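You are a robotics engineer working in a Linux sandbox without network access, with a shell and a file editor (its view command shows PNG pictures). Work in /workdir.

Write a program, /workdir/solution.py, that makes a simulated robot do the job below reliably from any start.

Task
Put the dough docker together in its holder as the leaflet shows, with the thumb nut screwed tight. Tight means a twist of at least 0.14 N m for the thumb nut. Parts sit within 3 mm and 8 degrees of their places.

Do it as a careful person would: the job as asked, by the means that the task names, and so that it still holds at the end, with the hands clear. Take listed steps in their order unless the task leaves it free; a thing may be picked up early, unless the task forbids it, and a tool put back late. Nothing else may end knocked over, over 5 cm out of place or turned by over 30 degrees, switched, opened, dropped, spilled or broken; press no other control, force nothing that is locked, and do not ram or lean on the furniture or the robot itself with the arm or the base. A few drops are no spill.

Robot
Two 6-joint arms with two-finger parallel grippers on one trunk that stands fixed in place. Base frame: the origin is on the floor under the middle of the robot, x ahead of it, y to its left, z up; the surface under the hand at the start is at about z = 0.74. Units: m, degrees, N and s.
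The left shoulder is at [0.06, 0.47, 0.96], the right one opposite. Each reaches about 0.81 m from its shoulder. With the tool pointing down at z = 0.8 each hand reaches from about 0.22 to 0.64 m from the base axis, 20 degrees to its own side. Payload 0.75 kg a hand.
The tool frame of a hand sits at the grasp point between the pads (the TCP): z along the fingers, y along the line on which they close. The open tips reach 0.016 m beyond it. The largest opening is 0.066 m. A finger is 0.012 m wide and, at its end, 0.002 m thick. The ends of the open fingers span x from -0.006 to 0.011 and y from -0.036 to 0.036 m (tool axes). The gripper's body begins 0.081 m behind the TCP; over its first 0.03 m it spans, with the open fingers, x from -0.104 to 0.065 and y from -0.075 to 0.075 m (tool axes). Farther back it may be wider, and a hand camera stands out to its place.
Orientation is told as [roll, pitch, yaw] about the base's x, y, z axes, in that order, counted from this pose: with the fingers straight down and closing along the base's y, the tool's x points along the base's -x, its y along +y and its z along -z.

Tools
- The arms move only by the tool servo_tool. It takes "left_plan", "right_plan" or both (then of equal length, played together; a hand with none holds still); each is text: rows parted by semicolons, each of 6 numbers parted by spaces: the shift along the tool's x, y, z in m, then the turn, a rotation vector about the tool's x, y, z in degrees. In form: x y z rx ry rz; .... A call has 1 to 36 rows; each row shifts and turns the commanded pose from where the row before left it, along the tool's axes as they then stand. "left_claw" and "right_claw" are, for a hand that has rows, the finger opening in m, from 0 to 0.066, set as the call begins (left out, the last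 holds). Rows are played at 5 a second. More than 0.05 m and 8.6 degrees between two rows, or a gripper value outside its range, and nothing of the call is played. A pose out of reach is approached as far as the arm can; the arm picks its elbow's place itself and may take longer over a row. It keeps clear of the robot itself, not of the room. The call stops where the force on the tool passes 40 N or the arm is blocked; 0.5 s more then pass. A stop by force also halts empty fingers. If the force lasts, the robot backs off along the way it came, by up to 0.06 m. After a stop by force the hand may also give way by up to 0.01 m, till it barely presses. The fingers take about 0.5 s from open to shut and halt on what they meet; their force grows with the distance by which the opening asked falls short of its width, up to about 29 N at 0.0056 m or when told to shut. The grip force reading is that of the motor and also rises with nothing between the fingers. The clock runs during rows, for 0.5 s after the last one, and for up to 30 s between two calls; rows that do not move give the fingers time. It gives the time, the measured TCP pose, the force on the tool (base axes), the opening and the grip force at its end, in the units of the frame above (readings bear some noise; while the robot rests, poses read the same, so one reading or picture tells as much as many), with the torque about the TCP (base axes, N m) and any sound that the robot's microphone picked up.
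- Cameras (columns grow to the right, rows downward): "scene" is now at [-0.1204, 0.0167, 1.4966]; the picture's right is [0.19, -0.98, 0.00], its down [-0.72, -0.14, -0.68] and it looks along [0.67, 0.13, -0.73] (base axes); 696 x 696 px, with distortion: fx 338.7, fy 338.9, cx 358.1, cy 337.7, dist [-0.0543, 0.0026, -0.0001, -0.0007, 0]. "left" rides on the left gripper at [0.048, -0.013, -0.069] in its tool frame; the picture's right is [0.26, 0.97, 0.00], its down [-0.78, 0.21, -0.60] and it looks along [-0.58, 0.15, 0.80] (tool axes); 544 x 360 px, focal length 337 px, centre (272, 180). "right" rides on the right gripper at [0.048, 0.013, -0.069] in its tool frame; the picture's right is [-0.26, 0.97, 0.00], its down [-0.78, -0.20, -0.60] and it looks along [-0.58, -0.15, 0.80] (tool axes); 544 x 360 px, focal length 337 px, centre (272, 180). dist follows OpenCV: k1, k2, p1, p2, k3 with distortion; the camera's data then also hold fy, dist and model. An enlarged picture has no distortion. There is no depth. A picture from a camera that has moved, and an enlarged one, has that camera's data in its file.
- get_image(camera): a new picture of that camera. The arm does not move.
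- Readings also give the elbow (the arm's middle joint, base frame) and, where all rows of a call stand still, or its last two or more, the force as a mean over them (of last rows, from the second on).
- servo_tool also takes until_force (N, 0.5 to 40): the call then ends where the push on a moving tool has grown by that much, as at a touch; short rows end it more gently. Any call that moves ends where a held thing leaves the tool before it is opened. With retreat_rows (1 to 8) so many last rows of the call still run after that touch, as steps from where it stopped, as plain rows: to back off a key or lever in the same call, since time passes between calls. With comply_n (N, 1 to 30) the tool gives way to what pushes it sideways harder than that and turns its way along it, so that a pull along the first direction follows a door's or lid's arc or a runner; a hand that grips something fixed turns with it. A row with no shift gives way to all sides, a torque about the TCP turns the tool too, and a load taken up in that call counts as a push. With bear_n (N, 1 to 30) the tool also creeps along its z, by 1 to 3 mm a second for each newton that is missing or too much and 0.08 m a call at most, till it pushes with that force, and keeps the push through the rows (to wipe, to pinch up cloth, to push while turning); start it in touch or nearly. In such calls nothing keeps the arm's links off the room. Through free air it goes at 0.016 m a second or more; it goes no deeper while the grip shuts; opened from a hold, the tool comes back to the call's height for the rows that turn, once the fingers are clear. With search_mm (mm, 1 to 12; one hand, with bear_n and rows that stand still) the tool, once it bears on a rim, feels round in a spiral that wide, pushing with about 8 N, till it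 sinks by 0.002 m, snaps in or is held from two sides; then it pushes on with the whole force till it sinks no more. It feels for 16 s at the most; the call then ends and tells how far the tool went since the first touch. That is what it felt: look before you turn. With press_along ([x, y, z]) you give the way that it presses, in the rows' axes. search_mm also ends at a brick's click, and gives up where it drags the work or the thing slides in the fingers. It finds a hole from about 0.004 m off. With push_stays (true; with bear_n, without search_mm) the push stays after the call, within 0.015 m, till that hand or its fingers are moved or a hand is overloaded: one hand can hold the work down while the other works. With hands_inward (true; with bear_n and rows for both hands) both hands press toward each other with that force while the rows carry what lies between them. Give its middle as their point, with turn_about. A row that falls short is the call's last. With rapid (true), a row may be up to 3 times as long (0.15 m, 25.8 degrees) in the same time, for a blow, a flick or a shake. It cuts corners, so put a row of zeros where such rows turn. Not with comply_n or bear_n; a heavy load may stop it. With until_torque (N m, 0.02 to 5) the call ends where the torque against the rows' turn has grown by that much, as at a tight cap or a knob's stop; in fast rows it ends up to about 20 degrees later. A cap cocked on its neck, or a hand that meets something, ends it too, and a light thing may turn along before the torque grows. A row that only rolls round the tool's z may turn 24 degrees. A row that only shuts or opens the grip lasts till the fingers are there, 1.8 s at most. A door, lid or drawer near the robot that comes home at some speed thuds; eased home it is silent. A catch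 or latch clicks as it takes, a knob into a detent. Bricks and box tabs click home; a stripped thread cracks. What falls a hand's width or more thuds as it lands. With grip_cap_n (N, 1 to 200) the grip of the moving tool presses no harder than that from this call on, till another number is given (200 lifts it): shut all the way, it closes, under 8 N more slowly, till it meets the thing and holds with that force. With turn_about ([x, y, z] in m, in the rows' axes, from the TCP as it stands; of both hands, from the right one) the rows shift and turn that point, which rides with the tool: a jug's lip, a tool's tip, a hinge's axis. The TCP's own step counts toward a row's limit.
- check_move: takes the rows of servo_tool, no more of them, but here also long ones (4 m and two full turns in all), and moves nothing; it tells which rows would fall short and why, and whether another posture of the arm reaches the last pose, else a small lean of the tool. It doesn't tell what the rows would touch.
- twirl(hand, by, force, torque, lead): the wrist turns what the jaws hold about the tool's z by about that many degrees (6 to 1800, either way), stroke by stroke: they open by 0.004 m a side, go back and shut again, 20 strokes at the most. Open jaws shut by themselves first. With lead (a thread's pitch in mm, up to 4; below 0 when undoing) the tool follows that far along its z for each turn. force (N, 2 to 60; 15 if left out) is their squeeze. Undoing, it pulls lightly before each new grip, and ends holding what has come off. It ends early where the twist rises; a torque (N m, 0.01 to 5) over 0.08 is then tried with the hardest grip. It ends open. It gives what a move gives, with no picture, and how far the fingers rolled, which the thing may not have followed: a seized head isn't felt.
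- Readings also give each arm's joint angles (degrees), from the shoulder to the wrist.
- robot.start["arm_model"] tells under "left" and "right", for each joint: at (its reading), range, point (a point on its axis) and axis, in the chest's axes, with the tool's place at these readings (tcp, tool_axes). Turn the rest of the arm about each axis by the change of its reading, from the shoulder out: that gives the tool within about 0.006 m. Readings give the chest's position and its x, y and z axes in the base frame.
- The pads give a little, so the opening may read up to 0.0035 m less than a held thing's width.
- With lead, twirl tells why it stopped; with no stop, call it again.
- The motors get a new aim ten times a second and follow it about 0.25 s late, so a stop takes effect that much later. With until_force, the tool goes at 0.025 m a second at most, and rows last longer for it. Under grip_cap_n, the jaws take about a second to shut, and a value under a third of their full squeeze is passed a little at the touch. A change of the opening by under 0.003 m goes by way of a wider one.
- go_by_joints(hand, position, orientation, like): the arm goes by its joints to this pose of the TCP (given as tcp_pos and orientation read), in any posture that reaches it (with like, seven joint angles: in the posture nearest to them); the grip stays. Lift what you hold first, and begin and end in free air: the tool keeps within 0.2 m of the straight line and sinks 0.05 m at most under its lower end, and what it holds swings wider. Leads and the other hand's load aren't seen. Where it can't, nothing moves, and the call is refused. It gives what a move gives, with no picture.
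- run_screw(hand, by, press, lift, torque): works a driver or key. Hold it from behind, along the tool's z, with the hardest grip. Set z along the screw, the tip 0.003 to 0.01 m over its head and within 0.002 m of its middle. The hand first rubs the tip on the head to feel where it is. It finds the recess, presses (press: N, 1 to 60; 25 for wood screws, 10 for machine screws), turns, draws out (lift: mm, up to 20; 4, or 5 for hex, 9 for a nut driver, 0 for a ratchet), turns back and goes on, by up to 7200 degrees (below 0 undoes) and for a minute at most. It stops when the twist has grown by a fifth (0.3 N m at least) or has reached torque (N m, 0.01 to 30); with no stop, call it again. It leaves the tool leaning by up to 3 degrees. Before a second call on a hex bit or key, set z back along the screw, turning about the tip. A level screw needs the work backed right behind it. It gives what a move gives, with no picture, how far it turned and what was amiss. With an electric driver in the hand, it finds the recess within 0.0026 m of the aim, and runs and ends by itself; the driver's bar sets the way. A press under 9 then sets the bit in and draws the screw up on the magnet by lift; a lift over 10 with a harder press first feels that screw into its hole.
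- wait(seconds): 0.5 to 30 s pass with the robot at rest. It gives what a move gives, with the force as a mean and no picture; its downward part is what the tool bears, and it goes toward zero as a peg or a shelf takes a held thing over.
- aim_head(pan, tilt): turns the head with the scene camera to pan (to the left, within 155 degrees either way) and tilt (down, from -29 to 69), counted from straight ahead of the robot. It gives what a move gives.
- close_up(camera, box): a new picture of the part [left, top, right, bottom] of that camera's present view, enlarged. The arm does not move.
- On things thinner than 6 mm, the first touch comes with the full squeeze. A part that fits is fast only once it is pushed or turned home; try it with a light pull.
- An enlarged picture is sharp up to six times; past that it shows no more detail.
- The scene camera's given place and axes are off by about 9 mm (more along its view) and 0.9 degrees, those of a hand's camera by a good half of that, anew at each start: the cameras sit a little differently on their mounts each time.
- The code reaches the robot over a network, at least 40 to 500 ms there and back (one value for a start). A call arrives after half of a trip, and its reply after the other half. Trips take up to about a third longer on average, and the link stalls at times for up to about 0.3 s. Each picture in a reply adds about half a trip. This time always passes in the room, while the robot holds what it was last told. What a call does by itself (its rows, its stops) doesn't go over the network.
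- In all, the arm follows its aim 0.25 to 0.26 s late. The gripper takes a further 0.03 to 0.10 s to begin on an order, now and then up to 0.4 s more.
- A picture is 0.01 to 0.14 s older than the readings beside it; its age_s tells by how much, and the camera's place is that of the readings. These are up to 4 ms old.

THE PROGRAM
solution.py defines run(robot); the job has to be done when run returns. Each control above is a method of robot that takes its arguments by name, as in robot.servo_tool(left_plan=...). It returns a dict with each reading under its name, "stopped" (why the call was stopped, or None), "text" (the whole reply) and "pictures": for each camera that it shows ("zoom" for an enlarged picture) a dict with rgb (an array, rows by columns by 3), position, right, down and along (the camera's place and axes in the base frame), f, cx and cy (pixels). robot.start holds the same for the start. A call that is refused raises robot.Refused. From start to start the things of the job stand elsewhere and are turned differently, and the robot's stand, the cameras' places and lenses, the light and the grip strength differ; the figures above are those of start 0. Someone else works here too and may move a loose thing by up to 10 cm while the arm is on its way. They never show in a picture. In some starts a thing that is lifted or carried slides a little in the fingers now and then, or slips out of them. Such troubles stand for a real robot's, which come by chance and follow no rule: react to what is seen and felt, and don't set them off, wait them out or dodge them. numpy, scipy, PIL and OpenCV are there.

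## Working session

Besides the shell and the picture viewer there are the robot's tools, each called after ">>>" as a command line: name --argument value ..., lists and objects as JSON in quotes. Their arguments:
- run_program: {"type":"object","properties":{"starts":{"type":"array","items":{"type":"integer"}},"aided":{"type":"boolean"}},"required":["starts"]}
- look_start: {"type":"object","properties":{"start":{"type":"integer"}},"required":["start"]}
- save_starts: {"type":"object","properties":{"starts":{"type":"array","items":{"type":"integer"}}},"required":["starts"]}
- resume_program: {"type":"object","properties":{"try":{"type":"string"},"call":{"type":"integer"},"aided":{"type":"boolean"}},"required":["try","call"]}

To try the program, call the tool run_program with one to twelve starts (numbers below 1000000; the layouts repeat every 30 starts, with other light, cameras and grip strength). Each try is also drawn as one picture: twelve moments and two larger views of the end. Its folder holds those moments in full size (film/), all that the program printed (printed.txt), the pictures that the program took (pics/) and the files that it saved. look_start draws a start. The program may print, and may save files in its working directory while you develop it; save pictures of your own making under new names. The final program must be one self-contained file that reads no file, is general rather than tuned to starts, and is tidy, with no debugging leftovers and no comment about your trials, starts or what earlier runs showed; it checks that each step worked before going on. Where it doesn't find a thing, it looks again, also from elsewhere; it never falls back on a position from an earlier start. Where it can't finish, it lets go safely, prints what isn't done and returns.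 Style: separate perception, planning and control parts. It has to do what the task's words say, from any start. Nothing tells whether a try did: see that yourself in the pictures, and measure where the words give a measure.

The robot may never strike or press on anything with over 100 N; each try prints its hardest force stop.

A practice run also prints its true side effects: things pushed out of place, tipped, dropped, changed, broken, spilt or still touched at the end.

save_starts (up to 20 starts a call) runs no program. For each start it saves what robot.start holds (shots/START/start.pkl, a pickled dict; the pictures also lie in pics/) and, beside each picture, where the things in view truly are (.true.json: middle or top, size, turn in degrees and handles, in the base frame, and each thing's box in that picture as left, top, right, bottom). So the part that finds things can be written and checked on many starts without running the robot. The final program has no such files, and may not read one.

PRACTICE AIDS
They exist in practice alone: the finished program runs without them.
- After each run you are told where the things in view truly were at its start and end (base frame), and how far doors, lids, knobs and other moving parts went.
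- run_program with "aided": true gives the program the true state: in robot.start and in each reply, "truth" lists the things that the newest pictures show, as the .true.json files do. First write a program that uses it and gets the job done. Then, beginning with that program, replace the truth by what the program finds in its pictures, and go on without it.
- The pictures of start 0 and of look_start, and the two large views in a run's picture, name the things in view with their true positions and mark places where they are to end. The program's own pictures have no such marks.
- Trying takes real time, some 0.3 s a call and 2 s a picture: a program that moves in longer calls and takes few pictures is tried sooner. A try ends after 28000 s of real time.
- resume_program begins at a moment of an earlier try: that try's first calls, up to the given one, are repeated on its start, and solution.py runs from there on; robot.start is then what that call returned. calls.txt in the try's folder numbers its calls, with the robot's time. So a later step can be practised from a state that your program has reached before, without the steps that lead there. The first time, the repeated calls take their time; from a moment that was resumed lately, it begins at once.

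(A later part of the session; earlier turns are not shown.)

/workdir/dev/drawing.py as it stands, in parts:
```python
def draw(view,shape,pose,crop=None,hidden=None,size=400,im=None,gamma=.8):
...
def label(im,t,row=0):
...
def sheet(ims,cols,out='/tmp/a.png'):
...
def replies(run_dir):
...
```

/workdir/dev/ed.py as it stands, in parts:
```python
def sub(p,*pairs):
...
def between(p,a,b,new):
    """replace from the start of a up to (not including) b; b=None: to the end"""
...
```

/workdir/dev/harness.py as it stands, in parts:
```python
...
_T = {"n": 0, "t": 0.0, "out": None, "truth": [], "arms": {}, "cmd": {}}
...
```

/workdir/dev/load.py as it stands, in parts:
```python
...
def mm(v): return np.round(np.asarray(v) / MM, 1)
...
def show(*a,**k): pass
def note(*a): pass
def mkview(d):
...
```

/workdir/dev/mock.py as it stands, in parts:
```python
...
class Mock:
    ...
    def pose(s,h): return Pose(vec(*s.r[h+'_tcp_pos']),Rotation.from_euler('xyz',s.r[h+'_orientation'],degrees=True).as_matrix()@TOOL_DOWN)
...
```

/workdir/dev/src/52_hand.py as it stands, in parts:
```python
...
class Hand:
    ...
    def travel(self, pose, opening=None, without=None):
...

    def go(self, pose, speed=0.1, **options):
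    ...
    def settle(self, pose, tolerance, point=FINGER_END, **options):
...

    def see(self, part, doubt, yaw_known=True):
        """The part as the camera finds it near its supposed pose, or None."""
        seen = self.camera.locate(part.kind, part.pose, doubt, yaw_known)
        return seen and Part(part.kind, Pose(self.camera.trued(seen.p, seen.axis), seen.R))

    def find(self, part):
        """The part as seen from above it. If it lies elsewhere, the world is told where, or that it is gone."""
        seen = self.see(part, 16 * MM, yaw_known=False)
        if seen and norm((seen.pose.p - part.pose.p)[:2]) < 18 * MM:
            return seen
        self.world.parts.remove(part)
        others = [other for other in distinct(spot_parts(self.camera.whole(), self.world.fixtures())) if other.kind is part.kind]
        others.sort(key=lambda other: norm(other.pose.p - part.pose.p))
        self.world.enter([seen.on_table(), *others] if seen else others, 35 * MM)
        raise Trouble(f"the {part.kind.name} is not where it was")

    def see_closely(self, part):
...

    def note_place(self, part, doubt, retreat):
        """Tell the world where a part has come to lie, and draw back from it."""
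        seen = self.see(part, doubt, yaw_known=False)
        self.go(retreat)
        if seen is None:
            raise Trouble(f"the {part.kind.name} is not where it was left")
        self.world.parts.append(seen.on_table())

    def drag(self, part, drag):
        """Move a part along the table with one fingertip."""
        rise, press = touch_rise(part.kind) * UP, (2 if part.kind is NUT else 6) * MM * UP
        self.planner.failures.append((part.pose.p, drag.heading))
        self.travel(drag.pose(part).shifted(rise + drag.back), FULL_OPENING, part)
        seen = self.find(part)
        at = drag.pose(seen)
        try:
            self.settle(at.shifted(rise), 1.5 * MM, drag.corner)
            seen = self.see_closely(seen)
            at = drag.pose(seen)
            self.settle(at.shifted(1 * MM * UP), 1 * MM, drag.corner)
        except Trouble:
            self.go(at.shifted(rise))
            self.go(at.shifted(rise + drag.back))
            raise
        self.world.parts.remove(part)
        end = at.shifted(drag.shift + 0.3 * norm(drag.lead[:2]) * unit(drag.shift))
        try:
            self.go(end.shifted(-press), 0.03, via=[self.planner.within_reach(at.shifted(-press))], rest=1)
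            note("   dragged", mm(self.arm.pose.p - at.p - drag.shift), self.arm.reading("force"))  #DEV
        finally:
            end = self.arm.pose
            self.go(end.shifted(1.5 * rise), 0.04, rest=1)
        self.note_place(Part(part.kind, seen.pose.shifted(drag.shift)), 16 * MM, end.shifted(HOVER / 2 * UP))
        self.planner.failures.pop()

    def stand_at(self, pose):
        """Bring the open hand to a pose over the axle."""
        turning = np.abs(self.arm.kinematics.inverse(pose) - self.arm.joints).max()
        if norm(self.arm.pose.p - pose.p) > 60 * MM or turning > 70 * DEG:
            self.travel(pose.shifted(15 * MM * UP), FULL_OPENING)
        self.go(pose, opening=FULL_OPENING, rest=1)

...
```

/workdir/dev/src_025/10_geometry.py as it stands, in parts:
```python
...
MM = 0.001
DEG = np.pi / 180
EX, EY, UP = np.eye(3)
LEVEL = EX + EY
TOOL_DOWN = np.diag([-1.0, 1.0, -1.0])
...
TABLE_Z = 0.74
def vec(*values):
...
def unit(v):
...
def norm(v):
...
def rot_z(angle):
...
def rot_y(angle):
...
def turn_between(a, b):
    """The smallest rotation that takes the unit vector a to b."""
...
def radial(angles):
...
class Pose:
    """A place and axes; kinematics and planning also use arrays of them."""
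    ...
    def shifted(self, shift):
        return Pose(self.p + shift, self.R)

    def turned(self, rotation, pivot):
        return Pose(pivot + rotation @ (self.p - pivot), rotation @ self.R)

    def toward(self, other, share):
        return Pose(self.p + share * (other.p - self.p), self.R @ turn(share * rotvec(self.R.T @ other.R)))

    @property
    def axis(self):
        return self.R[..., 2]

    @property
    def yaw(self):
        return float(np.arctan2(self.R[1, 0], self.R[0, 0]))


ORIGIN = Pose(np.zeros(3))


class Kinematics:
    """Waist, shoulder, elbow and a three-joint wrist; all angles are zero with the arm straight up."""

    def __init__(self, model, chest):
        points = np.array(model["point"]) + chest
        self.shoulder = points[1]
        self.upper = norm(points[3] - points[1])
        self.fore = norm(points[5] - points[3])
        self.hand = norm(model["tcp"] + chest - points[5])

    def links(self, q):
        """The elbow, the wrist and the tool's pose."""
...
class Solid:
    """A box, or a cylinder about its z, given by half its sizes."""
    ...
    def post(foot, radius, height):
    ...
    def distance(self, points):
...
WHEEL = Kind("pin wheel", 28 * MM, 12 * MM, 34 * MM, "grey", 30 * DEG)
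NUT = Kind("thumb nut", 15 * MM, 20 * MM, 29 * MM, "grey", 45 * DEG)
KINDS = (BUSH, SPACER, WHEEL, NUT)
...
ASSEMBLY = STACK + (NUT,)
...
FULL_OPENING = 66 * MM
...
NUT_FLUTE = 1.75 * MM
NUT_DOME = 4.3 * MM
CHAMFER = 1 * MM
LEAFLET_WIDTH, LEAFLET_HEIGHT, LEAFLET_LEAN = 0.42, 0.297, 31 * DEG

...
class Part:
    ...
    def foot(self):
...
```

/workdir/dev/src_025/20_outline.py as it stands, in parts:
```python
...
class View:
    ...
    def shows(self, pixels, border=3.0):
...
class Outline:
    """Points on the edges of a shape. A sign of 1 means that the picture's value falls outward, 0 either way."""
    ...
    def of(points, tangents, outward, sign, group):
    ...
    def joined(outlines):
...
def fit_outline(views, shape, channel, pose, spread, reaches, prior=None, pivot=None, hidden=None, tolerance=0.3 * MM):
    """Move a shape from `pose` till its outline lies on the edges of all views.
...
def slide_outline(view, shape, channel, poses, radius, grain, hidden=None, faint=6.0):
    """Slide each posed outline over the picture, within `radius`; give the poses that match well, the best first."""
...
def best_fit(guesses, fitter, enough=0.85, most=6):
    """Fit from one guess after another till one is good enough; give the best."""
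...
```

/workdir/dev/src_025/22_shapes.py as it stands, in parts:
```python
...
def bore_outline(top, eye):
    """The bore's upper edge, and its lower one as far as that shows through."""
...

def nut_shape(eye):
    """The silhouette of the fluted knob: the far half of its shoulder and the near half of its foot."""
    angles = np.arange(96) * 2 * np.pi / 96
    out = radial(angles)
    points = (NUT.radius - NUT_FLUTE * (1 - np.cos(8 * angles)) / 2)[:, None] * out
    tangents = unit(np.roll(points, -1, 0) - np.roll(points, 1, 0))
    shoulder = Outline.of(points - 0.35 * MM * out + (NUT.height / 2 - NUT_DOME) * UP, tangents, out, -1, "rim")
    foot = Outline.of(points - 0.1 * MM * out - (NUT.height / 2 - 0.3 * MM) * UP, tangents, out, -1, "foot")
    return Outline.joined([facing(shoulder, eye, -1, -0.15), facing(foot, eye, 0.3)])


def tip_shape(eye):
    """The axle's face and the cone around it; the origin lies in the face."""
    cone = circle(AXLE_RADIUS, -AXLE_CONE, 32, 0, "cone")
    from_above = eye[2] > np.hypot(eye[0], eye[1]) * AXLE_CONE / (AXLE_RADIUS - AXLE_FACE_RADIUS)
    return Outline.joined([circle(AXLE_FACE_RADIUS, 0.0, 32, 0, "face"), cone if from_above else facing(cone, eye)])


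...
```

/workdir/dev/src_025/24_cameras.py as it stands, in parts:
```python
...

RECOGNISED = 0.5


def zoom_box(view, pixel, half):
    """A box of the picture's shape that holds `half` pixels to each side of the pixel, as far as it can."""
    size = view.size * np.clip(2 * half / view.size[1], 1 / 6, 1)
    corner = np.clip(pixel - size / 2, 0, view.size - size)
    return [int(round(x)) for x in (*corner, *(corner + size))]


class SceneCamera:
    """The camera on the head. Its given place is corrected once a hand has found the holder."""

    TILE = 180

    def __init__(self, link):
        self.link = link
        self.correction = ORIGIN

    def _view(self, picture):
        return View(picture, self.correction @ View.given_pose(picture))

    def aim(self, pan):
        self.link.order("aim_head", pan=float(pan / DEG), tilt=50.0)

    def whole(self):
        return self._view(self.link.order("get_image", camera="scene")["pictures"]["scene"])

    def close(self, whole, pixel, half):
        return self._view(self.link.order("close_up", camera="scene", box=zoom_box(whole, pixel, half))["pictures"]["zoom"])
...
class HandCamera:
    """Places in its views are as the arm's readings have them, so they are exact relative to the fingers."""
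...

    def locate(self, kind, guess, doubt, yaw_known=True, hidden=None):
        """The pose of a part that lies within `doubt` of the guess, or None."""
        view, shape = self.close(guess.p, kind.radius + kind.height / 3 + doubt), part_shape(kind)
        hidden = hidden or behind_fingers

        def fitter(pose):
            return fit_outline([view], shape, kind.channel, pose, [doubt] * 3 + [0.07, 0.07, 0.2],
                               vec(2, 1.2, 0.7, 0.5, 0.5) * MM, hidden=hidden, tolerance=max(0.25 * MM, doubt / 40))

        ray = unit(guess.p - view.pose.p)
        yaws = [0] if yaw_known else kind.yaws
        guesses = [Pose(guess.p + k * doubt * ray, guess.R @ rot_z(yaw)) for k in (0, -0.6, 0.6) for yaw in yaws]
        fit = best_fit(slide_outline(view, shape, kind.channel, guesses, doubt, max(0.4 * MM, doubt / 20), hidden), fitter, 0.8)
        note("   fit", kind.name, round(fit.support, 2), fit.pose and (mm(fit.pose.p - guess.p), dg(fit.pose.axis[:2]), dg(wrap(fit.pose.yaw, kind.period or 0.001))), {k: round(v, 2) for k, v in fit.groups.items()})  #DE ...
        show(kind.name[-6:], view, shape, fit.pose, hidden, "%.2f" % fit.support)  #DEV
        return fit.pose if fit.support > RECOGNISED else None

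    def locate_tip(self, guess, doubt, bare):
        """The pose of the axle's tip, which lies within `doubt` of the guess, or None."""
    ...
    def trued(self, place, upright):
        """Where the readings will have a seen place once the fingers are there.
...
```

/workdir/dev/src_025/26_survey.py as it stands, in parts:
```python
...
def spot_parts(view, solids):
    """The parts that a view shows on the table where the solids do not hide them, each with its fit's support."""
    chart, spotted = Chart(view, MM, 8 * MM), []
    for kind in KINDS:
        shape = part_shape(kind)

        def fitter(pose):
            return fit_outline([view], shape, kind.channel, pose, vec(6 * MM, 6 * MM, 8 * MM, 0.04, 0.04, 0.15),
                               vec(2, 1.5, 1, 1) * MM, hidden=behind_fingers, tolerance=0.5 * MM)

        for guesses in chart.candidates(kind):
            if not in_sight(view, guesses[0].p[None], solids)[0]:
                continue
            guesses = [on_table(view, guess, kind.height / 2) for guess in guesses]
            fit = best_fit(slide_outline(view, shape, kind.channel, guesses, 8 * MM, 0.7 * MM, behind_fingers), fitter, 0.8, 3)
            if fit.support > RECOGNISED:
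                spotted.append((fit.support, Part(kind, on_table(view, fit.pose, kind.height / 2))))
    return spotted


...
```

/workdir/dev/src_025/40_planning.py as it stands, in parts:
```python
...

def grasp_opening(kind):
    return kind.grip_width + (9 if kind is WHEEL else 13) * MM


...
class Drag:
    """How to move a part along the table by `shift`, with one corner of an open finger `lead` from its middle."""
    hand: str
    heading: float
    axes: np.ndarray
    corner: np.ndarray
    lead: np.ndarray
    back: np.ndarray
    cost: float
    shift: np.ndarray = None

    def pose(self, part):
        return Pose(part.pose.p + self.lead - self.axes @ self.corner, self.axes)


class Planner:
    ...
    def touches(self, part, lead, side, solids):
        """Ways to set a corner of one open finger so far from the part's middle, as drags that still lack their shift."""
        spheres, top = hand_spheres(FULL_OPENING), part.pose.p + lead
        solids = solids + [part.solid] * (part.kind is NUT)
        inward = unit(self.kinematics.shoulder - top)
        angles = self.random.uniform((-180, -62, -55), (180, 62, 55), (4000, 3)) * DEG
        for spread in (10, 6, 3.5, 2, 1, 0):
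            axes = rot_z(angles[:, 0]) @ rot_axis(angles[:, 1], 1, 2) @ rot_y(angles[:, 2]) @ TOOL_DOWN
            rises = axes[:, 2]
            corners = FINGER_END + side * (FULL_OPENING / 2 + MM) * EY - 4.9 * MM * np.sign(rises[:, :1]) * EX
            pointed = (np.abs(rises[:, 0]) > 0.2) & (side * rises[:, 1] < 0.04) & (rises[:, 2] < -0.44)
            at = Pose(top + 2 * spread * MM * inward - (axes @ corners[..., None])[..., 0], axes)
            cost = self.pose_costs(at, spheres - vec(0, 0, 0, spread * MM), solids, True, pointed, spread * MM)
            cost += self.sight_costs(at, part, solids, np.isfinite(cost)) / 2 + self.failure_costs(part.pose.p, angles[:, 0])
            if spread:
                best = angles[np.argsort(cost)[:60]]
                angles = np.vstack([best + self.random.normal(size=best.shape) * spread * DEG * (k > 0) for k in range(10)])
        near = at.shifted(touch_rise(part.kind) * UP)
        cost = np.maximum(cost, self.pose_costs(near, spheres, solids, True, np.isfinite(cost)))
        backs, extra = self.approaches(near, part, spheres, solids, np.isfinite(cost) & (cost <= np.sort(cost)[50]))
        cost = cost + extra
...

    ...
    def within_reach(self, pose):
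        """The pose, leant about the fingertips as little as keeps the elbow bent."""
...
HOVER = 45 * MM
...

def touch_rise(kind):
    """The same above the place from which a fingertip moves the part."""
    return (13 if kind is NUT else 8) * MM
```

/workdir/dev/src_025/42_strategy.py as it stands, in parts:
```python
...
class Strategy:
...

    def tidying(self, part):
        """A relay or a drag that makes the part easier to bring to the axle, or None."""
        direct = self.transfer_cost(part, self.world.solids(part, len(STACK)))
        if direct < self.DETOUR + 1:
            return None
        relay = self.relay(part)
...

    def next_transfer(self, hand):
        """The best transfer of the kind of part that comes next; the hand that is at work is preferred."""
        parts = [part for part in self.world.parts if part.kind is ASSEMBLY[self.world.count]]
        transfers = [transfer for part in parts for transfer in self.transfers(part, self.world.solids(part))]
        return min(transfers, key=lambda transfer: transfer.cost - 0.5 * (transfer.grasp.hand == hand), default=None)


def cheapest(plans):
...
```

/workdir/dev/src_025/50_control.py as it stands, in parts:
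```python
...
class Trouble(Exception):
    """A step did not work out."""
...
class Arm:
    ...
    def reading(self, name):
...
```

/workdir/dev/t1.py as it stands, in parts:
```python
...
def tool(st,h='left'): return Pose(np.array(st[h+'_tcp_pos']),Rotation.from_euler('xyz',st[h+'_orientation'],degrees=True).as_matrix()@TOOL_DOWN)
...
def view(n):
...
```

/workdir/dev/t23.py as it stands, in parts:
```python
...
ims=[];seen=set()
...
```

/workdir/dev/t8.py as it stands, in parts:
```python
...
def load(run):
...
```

```bash
cd /workdir; cat > dev/touch2.py <<'E'
import glob,re,sys,pickle,numpy as np
from multiprocessing import Pool
def one(d):
    try: L=open(d+'/trace.txt').read().split('\n')
    except: return
    on=False;ev=[];last=None
    for l in L:
        if '=== part 13' in l: on=True
        if not on: continue
        if 'on tip' in l: last=(int(l[1:5]),list(map(float,re.sub(r'[\[\],]|array|\(|\)',' ',l.split('on tip')[1]).split())))
        elif last and ('fit thumb' in l or ' turn ' in l or 'TROUBLE' in l):
            ev.append((*last,' turn ' in l));last=None
    if not ev: return
    f=open(d+'/replies.pkl','rb');T={};cur={}
    for n in range(ev[-1][0]+4):
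        r=pickle.load(f)[2]
        if isinstance(r,dict):
            for t in r.get('truth') or []: cur[t['name']]=t
        T[n]=dict(cur)
    out=[]
    for n,v,ok in ev:
        a,b=T[n]['thumb nut'],T[n]['docker frame']; y=np.radians(b['yaw']+180)
        off=(np.array(a['centre'][:2])-b['centre'][:2]-.096*np.array([np.cos(y),np.sin(y)]))*1000
        out.append('%s b%.1f Z%.0f off(%.0f,%.0f) t%d'%('OK ' if ok else 'REJ',np.hypot(*v[:2]),a['centre'][2]*1000-900,*off,b['tilt'])+(' ->Z%.0f'%(T[n+2]['thumb nut']['centre'][2]*1000-900) if ok else ''))
    return d.split('/')[-1]+' '+' | '.join(out)
for s in Pool(6).map(one,sorted(glob.glob('/workdir/runs/02[25]_*')+glob.glob('/workdir/runs/042_*'))):
    if s: print(s)
E
time python3 dev/touch2.py; cat dev/harness.py; nproc
```

```text
022_start10 REJ b3.4 Z41 off(-2,-1) t1 | REJ b2.7 Z41 off(-2,0) t1 | REJ b2.8 Z41 off(-2,0) t1 | OK  b1.3 Z41 off(-1,0) t1 ->Z41
022_start11 OK  b1.7 Z42 off(-3,-3) t1 ->Z41
022_start15 OK  b0.7 Z41 off(1,1) t1 ->Z41
022_start16 REJ b2.5 Z41 off(-1,0) t0 | REJ b2.2 Z41 off(-2,1) t1 | REJ b3.2 Z41 off(1,0) t0 | OK  b0.5 Z43 off(-2,0) t0 ->Z41
022_start17 OK  b0.7 Z41 off(1,0) t1 ->Z41
022_start18 OK  b0.7 Z41 off(-0,0) t1 ->Z41
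022_start19 OK  b0.3 Z42 off(1,0) t1 ->Z41
022_start30 OK  b0.5 Z41 off(-1,0) t1 ->Z41
022_start4 OK  b0.8 Z42 off(-1,0) t1 ->Z41
022_start7 REJ b4.1 Z41 off(-1,0) t0 | OK  b0.2 Z41 off(1,0) t1 ->Z41
025_start60 REJ b2.1 Z42 off(2,-2) t1 | OK  b0.5 Z41 off(1,0) t1 ->Z41
025_start61 REJ b2.7 Z41 off(-0,0) t0 | OK  b1.7 Z41 off(-0,0) t0 ->Z41
025_start63 OK  b0.6 Z41 off(-1,0) t1 ->Z41
025_start65 OK  b0.3 Z41 off(2,0) t1 ->Z42
025_start66 OK  b1.6 Z41 off(1,0) t1 ->Z41
025_start67 OK  b1.6 Z41 off(-0,0) t1 ->Z41
025_start68 OK  b0.4 Z41 off(1,0) t1 ->Z41
025_start69 OK  b1.5 Z41 off(1,0) t1 ->Z41
025_start72 OK  b0.8 Z41 off(1,0) t1 ->Z41
025_start73 OK  b1.2 Z42 off(0,3) t1 ->Z41
025_start76 OK  b0.6 Z43 off(-4,0) t0 ->Z42
025_start78 REJ b2.9 Z41 off(-0,0) t0 | REJ b3.0 Z41 off(-0,0) t0 | REJ b3.2 Z41 off(-0,0) t0 | OK  b0.4 Z41 off(1,0) t1 ->Z41
042_start103 REJ b3.2 Z42 off(2,5) t1 | OK  b1.4 Z42 off(-2,3) t1 ->Z41
042_start64 OK  b1.4 Z41 off(-2,1) t1 ->Z41
042_start70 OK  b0.7 Z42 off(1,0) t1 ->Z41
042_start74 REJ b2.0 Z41 off(-1,0) t0 | OK  b1.3 Z42 off(-3,-1) t0 ->Z41
042_start75 OK  b1.8 Z42 off(1,0) t1 ->Z41
042_start77 OK  b1.0 Z41 off(1,1) t1 ->Z41
042_start79 OK  b0.4 Z41 off(1,0) t1 ->Z41
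042_start92 OK  b0.3 Z41 off(1,0) t1 ->Z41
042_start93 OK  b0.8 Z41 off(1,0) t1 ->Z41
042_start96 OK  b0.8 Z41 off(1,0) t1 ->Z41
042_start97 REJ b1.8 Z41 off(-1,1) t1 | REJ b2.4 Z43 off(-3,0) t1 | OK  b1.2 Z43 off(-4,-1) t1 ->Z43


# ---- DEV HARNESS ----
import pickle, glob, os, time as _time
np.set_printoptions(precision=4, suppress=True, linewidth=200)
cv2.setNumThreads(1)
_T = {"n": 0, "t": 0.0, "out": None, "truth": [], "arms": {}, "cmd": {}}
def note(*a):
    f = _T["out"] or open("trace.txt", "a")
    print(f"[{_T['n']:4d} {_T['t']:6.1f}]", *a, file=f, flush=True)
def mm(v): return np.round(np.asarray(v) / MM, 1)
def dg(v): return np.round(np.asarray(v) / DEG, 1)
def show(*a, **k): pass
_arm_init = Arm.__init__
def _registered(self, link, hand):
    _arm_init(self, link, hand); _T["arms"][hand] = self
Arm.__init__ = _registered
def _records(run_dir):
    f = open(run_dir + "/replies.pkl", "rb")
    while True:
        try: yield pickle.load(f)
        except EOFError: return
def _decoded(r):
    return {**r, "pictures": {c: {**p, "rgb": cv2.imdecode(p["rgb"], 1)} for c, p in r["pictures"].items()}}
def _track(name, k, r):
    """Follow the recorded command, so that changed code resumes with the true one."""
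    def pose(p, o): return Pose(vec(*p), Rotation.from_euler("xyz", o, degrees=True).as_matrix() @ TOOL_DOWN)
    for h, arm in _T["arms"].items():
        if name == "go_by_joints" and k["hand"] == h: _T["cmd"][h] = pose(k["position"], k["orientation"])
        elif name == "servo_tool" and h + "_plan" in k and h in _T["cmd"]:
            for row in k[h + "_plan"].split(";"):
                x = np.array(row.split(), float); _T["cmd"][h] = _T["cmd"][h] @ Pose(x[:3].round(4), turn(x[3:].round(2) * DEG))
            if r["stopped"] or "out of reach" in r["text"]: _T["cmd"][h] = pose(r[h + "_tcp_pos"], r[h + "_orientation"])
        else: continue
        arm.command, arm.aim = arm.kinematics.inverse(_T["cmd"][h]), _T["cmd"][h]
class Recorder:
    def __init__(s, robot):
        s.robot, s.start, s.Refused = robot, robot.start, robot.Refused
        s.f = open("replies.pkl", "wb"); s.upto = 0
        if RESUME:
            s.old = _records(sorted(glob.glob("/workdir/runs/%s*" % RESUME[0]))[0]); s.upto = RESUME[1]
            s.start = _decoded(next(s.old)[2]); s.old_names = [e[0] for e in _records(sorted(glob.glob("/workdir/runs/%s*" % RESUME[0]))[0])][1:]
        s.keep("start", {}, s.start)
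    def keep(s, name, args, r):
        e = dict(r); e["pictures"] = {c: {**p, "rgb": cv2.imencode(".png", np.asarray(p["rgb"]))[1]} for c, p in r.get("pictures", {}).items()}
        pickle.dump((name, args, e), s.f); s.f.flush()
        if r.get("truth"): _T["truth"] = r["truth"]
    def __getattr__(s, name):
        def call(**k):
            _T["n"] += 1
            if _T["n"] <= s.upto:
                e = next(s.old); assert e[0] == name, ("DIVERGED", _T["n"], e[0], name)
                if isinstance(e[2], str):
                    pickle.dump(e, s.f); raise s.Refused(e[2])
                r, k = _decoded(e[2]), e[1]; _track(name, k, r)
            else:
                try: r = getattr(s.robot, name)(**k)
                except s.Refused as x:
                    pickle.dump((name, k, "refused: %s" % x), s.f); note("REFUSED", name, x); raise
            _T["t"] = r.get("time", _T["t"]); s.keep(name, k, r)
            for l in r["text"].split("\n"):
                if l.startswith("heard"): note(l)
            if name == "close_up" and r.get("truth") and "nut" in _T.get("watch", "nut"):
                for t in r["truth"]:
                    if t["name"] == "thumb nut" and t["centre"][2] > 0.85: note("      true nut", t["centre"], t["yaw"], t["tilt"], {k: v for k, v in t.items() if k not in ("name", "centre", "yaw", "tilt", "size", "box", "foot_top_z")})
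            return r
        return call
_run = run
def run(robot):
    _run(Recorder(robot))

Job.MOST_TROUBLES = 5
2
real	0m1.111s
user	0m1.095s
sys	0m0.758s
```

```bash
cd /workdir; cp -r dev/src dev/src_042; cat dev/ed.py; cat > /tmp/e1.py <<'E'
exec(open('/workdir/dev/ed.py').read())
sub('10_geometry.py',
('''    @property
    def solid(self):
        return Solid.post(self.foot, self.kind.radius, self.kind.height)

    def on_table(self):
        return Part(self.kind, Pose(vec(*self.pose.p[:2], TABLE_Z + self.kind.height / 2), rot_z(self.pose.yaw)))
''','''    @property
    def solid(self):
        return Solid(self.pose, vec(self.kind.radius, self.kind.radius, self.kind.height / 2), True)

    @property
    def upright(self):
        return self.pose.axis[2] > 0.7

    @property
    def on_its_side(self):
        return abs(self.pose.axis[2]) <= 0.7

    def lies_like(self, other):
        """Whether both have their bores the same way; a ring's two faces are alike."""
        cosine = self.pose.axis @ other.pose.axis
        return (cosine if self.kind is NUT else abs(cosine)) > 0.9

    def on_table(self):
        """The part as it rests on the table: upright, on its side or on its head."""
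        axis = unit(self.pose.axis * (LEVEL if self.on_its_side else UP))
        height = self.kind.radius if self.on_its_side else self.kind.height / 2
        return Part(self.kind, Pose(vec(*self.pose.p[:2], TABLE_Z + height), turn_between(self.pose.axis, axis) @ self.pose.R))
'''))
sub('22_shapes.py',
('''def nut_shape(eye):
    """The silhouette of the fluted knob: the far half of its shoulder and the near half of its foot."""
    angles = np.arange(96) * 2 * np.pi / 96
    out = radial(angles)
    points = (NUT.radius - NUT_FLUTE * (1 - np.cos(8 * angles)) / 2)[:, None] * out
    tangents = unit(np.roll(points, -1, 0) - np.roll(points, 1, 0))
''','''def girth(kind):
    """Points around the middle of a ring or of the fluted nut."""
    angles = np.arange(96) * 2 * np.pi / 96
    return (kind.radius - (kind is NUT) * NUT_FLUTE * (1 - np.cos(8 * angles)) / 2)[:, None] * radial(angles)


def nut_shape(eye):
    """The silhouette of the fluted knob: the far half of its shoulder and the near half of its foot."""
    points = girth(NUT)
    out, tangents = unit(points), unit(np.roll(points, -1, 0) - np.roll(points, 1, 0))
'''),
('''def tip_shape(eye):''','''def silhouette(kind):
    """The outline of a ring or of the nut from any side, with a ring's bore where that shows."""
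    top = kind.height / 2
    profile = [(1, z) for z in np.linspace(0.3 * MM - top, top - (NUT_DOME if kind is NUT else 0.3 * MM), 20)]
    profile += [(share, top - drop * MM) for share, drop in NUT_CAP] * (kind is NUT)
    surface = np.vstack([share * girth(kind) + z * UP for share, z in profile])

    def shape(eye):
        across = turn_between(UP, unit(eye))[:, :2]
        flat = surface @ across / (1 - surface @ eye / (eye @ eye))[:, None]
        sectors = np.floor(np.arctan2(flat[:, 1], flat[:, 0]) * 32 / np.pi)
        order = np.lexsort((-np.hypot(*flat.T), sectors))
        outermost = order[np.unique(sectors[order], return_index=True)[1]]
        outward = flat[outermost] @ across.T
        edges = [Outline.of(surface[outermost], unit(np.roll(outward, -1, 0) - np.roll(outward, 1, 0)), unit(outward),
                            -1 if kind is NUT else 1, "rim")]
        if kind is not NUT and abs(eye[2]) > 0.4 * norm(eye):
            mirror = vec(1, 1, np.sign(eye[2]))
            edges.append(bore_outline(top, eye * mirror))
            edges[-1].points *= mirror
        return Outline.joined(edges)
    return shape


def tip_shape(eye):'''))
sub('10_geometry.py',('NUT_DOME = 4.3 * MM\n','NUT_DOME = 4.3 * MM\nNUT_CAP = ((0.95, 3.5), (0.9, 2.7), (0.85, 1.9), (0.8, 1.3), (0.7, 0.9), (0.6, 0.7), (0.45, 0.4), (0.3, 0.2), (0.15, 0))\n'))
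sub('24_cameras.py',
('''RECOGNISED = 0.5

''','''RECOGNISED = 0.5
BEYOND_DOUBT = 0.8


def unless_tipped(fit, view, kind, place, doubt):
    """The fit of an upright part; but if one on its side or on its head explains the view better, the fit of that."""
    if kind is WHEEL or (fit.support > BEYOND_DOUBT and kind is not NUT):
        return fit
    shape, ray = silhouette(kind), unit(place - view.pose.p)

    def fitter(pose):
        return fit_outline([view], shape, kind.channel, pose, [doubt] * 3 + [0.05, 0.05, 0.2], vec(2, 1.5, 1, 0.7, 0.7) * MM,
                           hidden=behind_fingers, tolerance=0.4 * MM)

    def best(attitudes):
        guesses = [Pose(place + k * doubt * ray, axes) for k in (0, -0.6, 0.6) for axes in attitudes]
        return best_fit(slide_outline(view, shape, kind.channel, guesses, doubt, max(0.6 * MM, doubt / 14), behind_fingers), fitter, 0.95)

    headings = np.arange(0, 360 if kind is NUT else 180, 15) * DEG
    tipped = best([rot_z(heading) @ rot_y(90 * DEG) @ rot_z(kind.period / 2) for heading in headings])
    upright = fit
    if kind is NUT:
        upright, on_its_head = [best([rot_z(yaw) @ axes for yaw in kind.yaws]) for axes in (np.eye(3), TOOL_DOWN)]
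        tipped = max(tipped, on_its_head, key=lambda each: each.support)
    note("   tipped?", kind.name, round(fit.support, 2), round(upright.support, 2), round(tipped.support, 2), tipped.pose and (mm(tipped.pose.p - place), tipped.pose.axis.round(2)))  #DEV
    show("tipped", view, shape, tipped.pose, behind_fingers, "%.2f %.2f %.2f" % (fit.support, upright.support, tipped.support))  #DEV
    return tipped if tipped.support > max(upright.support + 0.12, fit.support, 0.7) else fit

'''))
E
python3 /tmp/e1.py; cat dev/load.py; cat dev/drawing.py | head -50; sed -n 1,58p dev/src/20_outline.py
```

```text
def sub(p,*pairs):
    p='/workdir/dev/src/'+p;s=open(p).read()
    for a,b in pairs:
        assert s.count(a)==1,(p,s.count(a),a)
        s=s.replace(a,b)
    open(p,'w').write(s)
def between(p,a,b,new):
    """replace from the start of a up to (not including) b; b=None: to the end"""
    p='/workdir/dev/src/'+p;s=open(p).read();assert s.count(a)==1,(p,s.count(a),a)
    i=s.index(a);j=len(s) if b is None else s.index(b,i+1)
    open(p,'w').write(s[:i]+new+s[j:])
"""exec this: the present sources plus drawing helpers and the recorded sets"""
import sys,glob,pickle,os,time,json
exec(''.join(open(f).read() for f in sorted(glob.glob('/workdir/dev/src/*.py'))))
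exec(open('/workdir/dev/drawing.py').read())
np.set_printoptions(precision=2, suppress=True, linewidth=200); cv2.setNumThreads(1)
def mm(v): return np.round(np.asarray(v) / MM, 1)
def dg(v): return np.round(np.asarray(v) / DEG, 1)
def show(*a,**k): pass
def note(*a): pass
def mkview(d):
    v=View(dict(rgb=cv2.imdecode(d['rgb'],1),f=d['f'],cx=d['centre'][0],cy=d['centre'][1]),Pose(*d['pose']))
    v.tool=d['tool'] and Pose(*d['tool']);v.opening=d['opening'];return v
def sets(key,pat='*'):
    for f in sorted(glob.glob('/workdir/dev/sets/%s.pkl'%pat),key=lambda f:(f.split('_')[0],int(f.split('start')[1][:-4]))):
        for e in pickle.load(open(f,'rb'))[key]:
            e['run']=os.path.basename(f)[:-4];yield e
def draw(view,shape,pose,crop=None,hidden=None,size=400,im=None,gamma=.8):
    o,P,N=visible_outline(view,shape,pose,hidden)
    if crop is None:
        lo,hi=P.min(0),P.max(0);c=(lo+hi)/2;w=(hi-lo).max()*1.25
    else: c,w=crop
    k=size/w;M=np.array([[k,0,size/2-k*c[0]+(k-1)/2],[0,k,size/2-k*c[1]+(k-1)/2]])
    if im is None:
        im=cv2.warpAffine(np.ascontiguousarray(view.rgb[...,::-1]),M,(size,size),flags=cv2.INTER_CUBIC);im=(255*(im/255.)**gamma).astype(np.uint8)
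    for p in P:
        q=(p-c)*k+size/2-.5;cv2.circle(im,(int(q[0]*16),int(q[1]*16)),20,(0,255,0),-1,cv2.LINE_AA,4)
    return im
def label(im,t,row=0):
    cv2.putText(im,t,(3,13+14*row),0,.45,(0,0,0),3,cv2.LINE_AA);cv2.putText(im,t,(3,13+14*row),0,.45,(0,255,255),1,cv2.LINE_AA);return im
def sheet(ims,cols,out='/tmp/a.png'):
    while len(ims)%cols: ims=ims+[np.zeros_like(ims[0])]
    cv2.imwrite(out,np.vstack([np.hstack(ims[i:i+cols]) for i in range(0,len(ims),cols)]))
def residuals(view,shape,channel,pose,reach=.8*MM):
    o,P,N=visible_outline(view,shape,pose,None);s=view.scale(pose.p)
    d,c=find_edges(view.channel(channel),P,N,o.signs,reach*s,np.clip(.13*MM*s,.8,2))
    return {g:(round(float(np.median(d[(o.groups==g)&(c>4)])/s/MM),2),int(np.median(c[o.groups==g]))) for g in set(o.groups) if ((o.groups==g)&(c>4)).any()}

def replies(run_dir):
    f=open(run_dir+'/replies.pkl','rb')
    while True:
        try: name,args,r=pickle.load(f)
        except EOFError: return
        if not isinstance(r,str):
            for p in r['pictures'].values(): p['rgb']=cv2.imdecode(p['rgb'],1)
        yield name,args,r


# ======================================================================================
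# Perception: pictures, and fitting the outlines of known shapes to their edges
# ======================================================================================

class View:
    """A picture with its camera; the camera's frame has x to the right, y down and z along the view."""

    CHANNELS = {"grey": lambda r, g, b: (r + g + b) / 3,
                "shade": lambda r, g, b: 80 * np.log(np.maximum(np.maximum(r, g), b) + 25),
                "red": lambda r, g, b: r - (g + b) / 2,
                "blue": lambda r, g, b: b - r}

    def __init__(self, picture, pose):
        self.rgb = np.asarray(picture["rgb"])
        self.pose = pose
        self.f = picture["f"]
        self.centre = vec(picture["cx"], picture["cy"])
        self.size = vec(self.rgb.shape[1], self.rgb.shape[0])
        self.distortion = picture["dist"][:2] if "dist" in picture else (0.0, 0.0)
        self.tool = self.opening = None
        self._channels = {}

    @staticmethod
    def given_pose(picture):
        axes = np.array([picture["right"], picture["down"], picture["along"]]).T
        return Pose(np.array(picture["position"], float), Rotation.from_matrix(axes).as_matrix())

    def project(self, points):
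        local = self.pose.into(points)
        xy = local[..., :2] / np.maximum(local[..., 2:], 1e-4)
        r2 = np.minimum((xy ** 2).sum(-1, keepdims=True), 4.0)
        return self.centre + self.f * xy * (1 + self.distortion[0] * r2 + self.distortion[1] * r2 ** 2)

    def ray(self, pixel):
        xy = (np.asarray(pixel) - self.centre) / self.f
        return unit(self.pose.R @ vec(xy[0], xy[1], 1))

    def scale(self, point):
        """Pixels to a metre at that point."""
        return self.f / max(self.pose.into(point)[2], 1e-3)

    def shows(self, pixels, border=3.0):
        return ((pixels > border) & (pixels < self.size - border)).all(-1)

    def channel(self, name):
        if name not in self._channels:
            r, g, b = self.rgb.astype(np.float32).transpose(2, 0, 1)
            self._channels[name] = self.CHANNELS[name](r, g, b)
        return self._channels[name]


def sample(image, pixels):
    """The image's values at pixel places given as an array of rows by columns by two."""
    place = (pixels - 0.5).astype(np.float32)
    return cv2.remap(image, place[..., 0], place[..., 1], cv2.INTER_LINEAR, borderMode=cv2.BORDER_REPLICATE)
```

```bash
cd /workdir; cat > /tmp/e2.py <<'E'
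exec(open('/workdir/dev/ed.py').read())
sub('24_cameras.py',
('''    def locate(self, kind, guess, doubt, yaw_known=True, hidden=None):''','''    def locate(self, kind, guess, doubt, yaw_known=True, hidden=None, any_way_up=False):'''),
('''        show(kind.name[-6:], view, shape, fit.pose, hidden, "%.2f" % fit.support)  #DEV
''','''        show(kind.name[-6:], view, shape, fit.pose, hidden, "%.2f" % fit.support)  #DEV
        if any_way_up:
            fit = unless_tipped(fit, view, kind, guess.p, doubt)
'''))
sub('26_survey.py',
('''            if fit.support > RECOGNISED:
                spotted.append((fit.support, Part(kind, on_table(view, fit.pose, kind.height / 2))))
''','''            fit = unless_tipped(fit, view, kind, guesses[0].p, 8 * MM)
            if fit.support > RECOGNISED:
                part = Part(kind, fit.pose).on_table()
                place = on_table(view, fit.pose, part.pose.p[2] - TABLE_Z).p
                spotted.append((fit.support, Part(kind, Pose(place, part.pose.R))))
'''))
sub('52_hand.py',
('''    def see(self, part, doubt, yaw_known=True):
        """The part as the camera finds it near its supposed pose, or None."""
        seen = self.camera.locate(part.kind, part.pose, doubt, yaw_known)
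        return seen and Part(part.kind, Pose(self.camera.trued(seen.p, seen.axis), seen.R))
''','''    def see(self, part, doubt, yaw_known=True, any_way_up=False):
        """The part as the camera finds it near its supposed pose, or None."""
        guess = part.pose if part.upright else Pose(part.pose.p)
        pose = self.camera.locate(part.kind, guess, doubt, yaw_known and part.upright, any_way_up=any_way_up or not part.upright)
        seen = pose and Part(part.kind, pose)
        return Part(part.kind, Pose(self.camera.trued(pose.p, pose.axis), pose.R)) if seen and seen.upright else seen
'''),
('''        seen = self.see(part, 16 * MM, yaw_known=False)
        if seen and norm((seen.pose.p - part.pose.p)[:2]) < 18 * MM:
''','''        seen = self.see(part, 16 * MM, yaw_known=False, any_way_up=True)
        if seen and norm((seen.pose.p - part.pose.p)[:2]) < 18 * MM and seen.lies_like(part):
'''),
('''        seen = self.see(part, doubt, yaw_known=False)
        self.go(retreat)
''','''        seen = self.see(part, doubt, yaw_known=False, any_way_up=True)
        self.go(retreat)
'''))
E
python3 /tmp/e2.py; cat > /tmp/hook_rec.py <<'E'
import pickle as _pk
_REC=[]
def _vd(v): return dict(rgb=cv2.imencode('.png',np.ascontiguousarray(v.rgb))[1],f=v.f,centre=v.centre,pose=(v.pose.p,v.pose.R),tool=v.tool and (v.tool.p,v.tool.R),opening=v.opening,dist=v.distortion)
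_bf=best_fit;_last={}
_cl=HandCamera.close
def _close(s,*a):
    v=_cl(s,*a);_last['v']=v;return v
HandCamera.close=_close
_lo=HandCamera.locate
def _locate(s,kind,guess,doubt,*a,**k):
    r=_lo(s,kind,guess,doubt,*a,**k)
    if kind is not WHEEL and guess.p[2]<.775 and (doubt>.007): _REC.append(dict(t='close',n=_T['n'],kind=kind.name,guess=(guess.p,guess.R),doubt=doubt,view=_vd(_last['v']),truth=[t for t in _T['truth'] if t['name']==kind.name]))
    return r
HandCamera.locate=_locate
_sp=spot_parts
def spot_parts(view,solids):
    r=_sp(view,solids);_REC.append(dict(t='spot',n=_T['n'],view=_vd(view),solids=[(s.pose.p,s.pose.R,s.half,s.round) for s in solids],old=[(a,p.kind.name,p.pose.p) for a,p in r],truth=_T['truth']));return r
import atexit; atexit.register(lambda:_pk.dump(_REC,open('/workdir/dev/sets/tip_%s.rec'%os.path.basename(run_dir),'wb')))
E
(for r in 042_start97 042_start75 042_start93 042_start64; do HOOK=/tmp/hook_rec.py TAG=none python3 dev/replay.py $r --quiet >/dev/null 2>&1; done &
for r in 042_start71 042_start77 042_start96 042_start70; do HOOK=/tmp/hook_rec.py TAG=none python3 dev/replay.py $r --quiet > /dev/null 2>&1; done &) ; sleep 100; ls -la dev/sets/*.rec
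```

```text
-rw-r--r-- 1 agent agent 17824840 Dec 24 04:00 dev/sets/tip_042_start97.rec
```

```bash
cd /workdir; cat > /tmp/e3.py <<'E'
exec(open('/workdir/dev/ed.py').read())
sub('40_planning.py',
('''    """How to move a part along the table by `shift`, with one corner of an open finger `lead` from its middle."""''',
 '''    """How to move a part: one corner of an open finger starts `lead` from its middle and goes on by `shift`."""'''),
('''        solids = solids + [part.solid] * (part.kind is NUT)
''','''        solids = solids + [part.solid] * bool(part.solid.distance(top.copy()) > 0)
'''),
('''def grasp_opening(kind):''','''def toppling_push(part, direction):
    """Where a fingertip starts, from a tipped part's middle, and how it goes on to topple it that way.

    It meets the part above its middle; the nut is so squat that the finger has to rise with it.
    """
    kind = part.kind
    back, top = (kind.height / 2, kind.radius) if part.on_its_side else (kind.radius, kind.height / 2)
    slope = 0.6 if kind is NUT else 0.1
    return 0.5 * top * UP - back * direction - 7 * MM * (direction + slope * UP), (17 * MM + back) * (direction + slope * UP)


def grasp_opening(kind):'''))
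sub('42_strategy.py',
('''    def tidying(self, part):
        """A relay or a drag that makes the part easier to bring to the axle, or None."""
''','''    def toppling(self, part):
        """A push that tips a ring from its rim, or the nut from its head on its side and from there on its foot; or None."""
        solids, axis, pushes = self.world.solids(part), part.pose.axis, []
        directions = radial(np.arange(6) * 60 * DEG) if not part.on_its_side else [-axis] if part.kind is NUT else [-axis, axis]
        for direction, planner in itertools.product(directions, self.planners.values()):
            lead, shift = toppling_push(part, direction)
            landing = part.pose.p + (part.kind.radius + part.kind.height / 2) * direction
            cramped = min(solid.distance(vec(*landing[:2], TABLE_Z + 5 * MM)) for solid in solids) < part.kind.radius
            push = planner.drag(part, [touch for side in (1, -1) for touch in planner.touches(part, lead, side, solids)], shift, solids)
            pushes.append(push and replace(push, cost=push.cost + 5 * cramped))
        return cheapest(pushes)

    def tidying(self, part):
        """A relay, a drag or a push that makes the part easier to bring to the axle, or None."""
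        if not part.upright:
            return self.toppling(part)
'''),
('''        parts = [part for part in self.world.parts if part.kind is ASSEMBLY[self.world.count]]
''','''        parts = [part for part in self.world.parts if part.kind is ASSEMBLY[self.world.count] and part.upright]
'''))
between('52_hand.py','    def note_place(self','    def stand_at(self','''    def note_place(self, part, doubt, retreat):
        """Tell the world where a part has come to lie, and draw back from it; give the part."""
        seen = self.see(part, doubt, yaw_known=False, any_way_up=True)
        self.go(retreat)
        if seen is None:
            raise Trouble(f"the {part.kind.name} is not where it was left")
        self.world.parts.append(seen.on_table())
        return seen

    def drag(self, part, drag):
        """Move a part along the table with one fingertip, or topple one that lies tipped."""
        rise = touch_rise(part) * UP
        self.planner.failures.append((part.pose.p, drag.heading))
        self.travel(drag.pose(part).shifted(rise + drag.back), FULL_OPENING, part)
        seen = self.find(part)
        at = drag.pose(seen)
        try:
            self.settle(at.shifted(rise), 1.5 * MM, drag.corner)
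            seen = self.see_closely(seen)
            at = drag.pose(seen)
            self.settle(at.shifted(part.upright * MM * UP), 1 * MM, drag.corner)
        except Trouble:
            self.go(at.shifted(rise))
            self.go(at.shifted(rise + drag.back))
            raise
        self.world.parts.remove(part)
        start = at.shifted(-part.upright * (2 if part.kind is NUT else 6) * MM * UP)
        end = start.shifted(drag.shift + part.upright * 0.3 * norm(drag.lead[:2]) * unit(drag.shift))
        try:
            self.go(end, 0.03, via=[self.planner.within_reach(start)], rest=1)
            note("   dragged", mm(self.arm.pose.p - at.p - drag.shift), self.arm.reading("force"))  #DEV
        finally:
            end = self.arm.pose
            self.go(end.shifted(1.5 * rise), 0.04, rest=1)
        moved = self.note_place(Part(part.kind, seen.pose.shifted(drag.shift * LEVEL)), 16 * MM, end.shifted(HOVER / 2 * UP))
        if not part.upright and moved.lies_like(part):
            raise Trouble(f"the {part.kind.name} has not toppled")
        self.planner.failures.pop()

''')
sub('52_hand.py',('-part.upright * (2','part.upright * -(2'))
sub('40_planning.py',('near = at.shifted(touch_rise(part.kind) * UP)','near = at.shifted(touch_rise(part) * UP)'),
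('''def touch_rise(kind):''','''def touch_rise(part):'''),
('''    return (13 if kind is NUT else 8) * MM''','''    return (13 if part.kind is NUT or not part.upright else 8) * MM'''))
E
python3 /tmp/e3.py; grep -n "touch_rise" dev/src/*.py dev/mock.py | cut -c1-150; cat > dev/t50.py <<'E'
exec(open('/workdir/dev/load.py').read())
def mk(d):
    v=mkview(d);v.distortion=d['dist'];return v
K={k.name:k for k in KINDS};ims=[];notes=[]
def note(*a): notes.append(a)
def show(tag,view,shape,pose,hidden=None,text=''):
    global lastshow
    if tag=='tipped': lastshow=(view,shape,pose,hidden,text)
class Cam(HandCamera):
    def __init__(s,v): s.v=v
    def close(s,*a): return s.v
for f in sorted(glob.glob('/workdir/dev/sets/tip_*%s*.rec'%sys.argv[1])):
    for e in pickle.load(open(f,'rb')):
        if e['t']!='close' or (len(sys.argv)>2 and sys.argv[2] not in e['kind']): continue
        notes.clear();lastshow=None;t0=time.time()
        pose=Cam(mk(e['view'])).locate(K[e['kind']],Pose(*e['guess']),e['doubt'],False,any_way_up=True)
        t=min(e['truth'],key=lambda t:norm(vec(*t['centre'])-e['guess'][0]),default=None)
        if lastshow:
            print(f[-11:-4],e['n'],e['kind'][-6:],lastshow[4],'->',pose and pose.axis.round(2),'true',t and (t['tilt'],t['yaw']),'%.1fs'%(time.time()-t0))
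            if lastshow[2]: ims.append(label(label(draw(*lastshow[:3],hidden=lastshow[3],size=300,gamma=.5),str(e['n'])),lastshow[4],1))
sheet(ims[-15:],5)
E
python3 dev/t50.py 97; ls dev/sets/*.rec
```

```text
dev/src/40_planning.py:256:        near = at.shifted(touch_rise(part) * UP)
dev/src/40_planning.py:367:def touch_rise(part):
dev/src/52_hand.py:193:        rise = touch_rise(part) * UP
start97 493 mb nut 0.83 1.00 0.84 -> [0.01 0.04 1.  ] true (0, 24.0) 0.8s
start97 547 mb nut 0.60 0.56 0.81 -> [-1.    0.08  0.03] true (90, -96.0) 0.8s
start97 551 mb nut 0.55 0.50 0.84 -> [-1.    0.07 -0.  ] true (90, -96.0) 0.8s
start97 573 mb nut 0.55 0.56 0.87 -> [-0.85  0.52  0.02] true (90, -126.0) 1.0s
start97 576 mb nut 0.51 0.47 0.86 -> [-0.84  0.55 -0.01] true (90, -126.0) 0.8s
start97 598 mb nut 0.60 0.53 0.78 -> [-0.5   0.86 -0.02] true (90, -151.0) 0.9s
start97 602 mb nut 0.59 0.65 0.69 -> [-0.01  0.03  1.  ] true (90, -151.0) 1.0s
start97 630 mb nut 0.49 0.58 0.81 -> [-0.95  0.3   0.01] true (90, -111.0) 0.9s
dev/sets/tip_042_start97.rec
```

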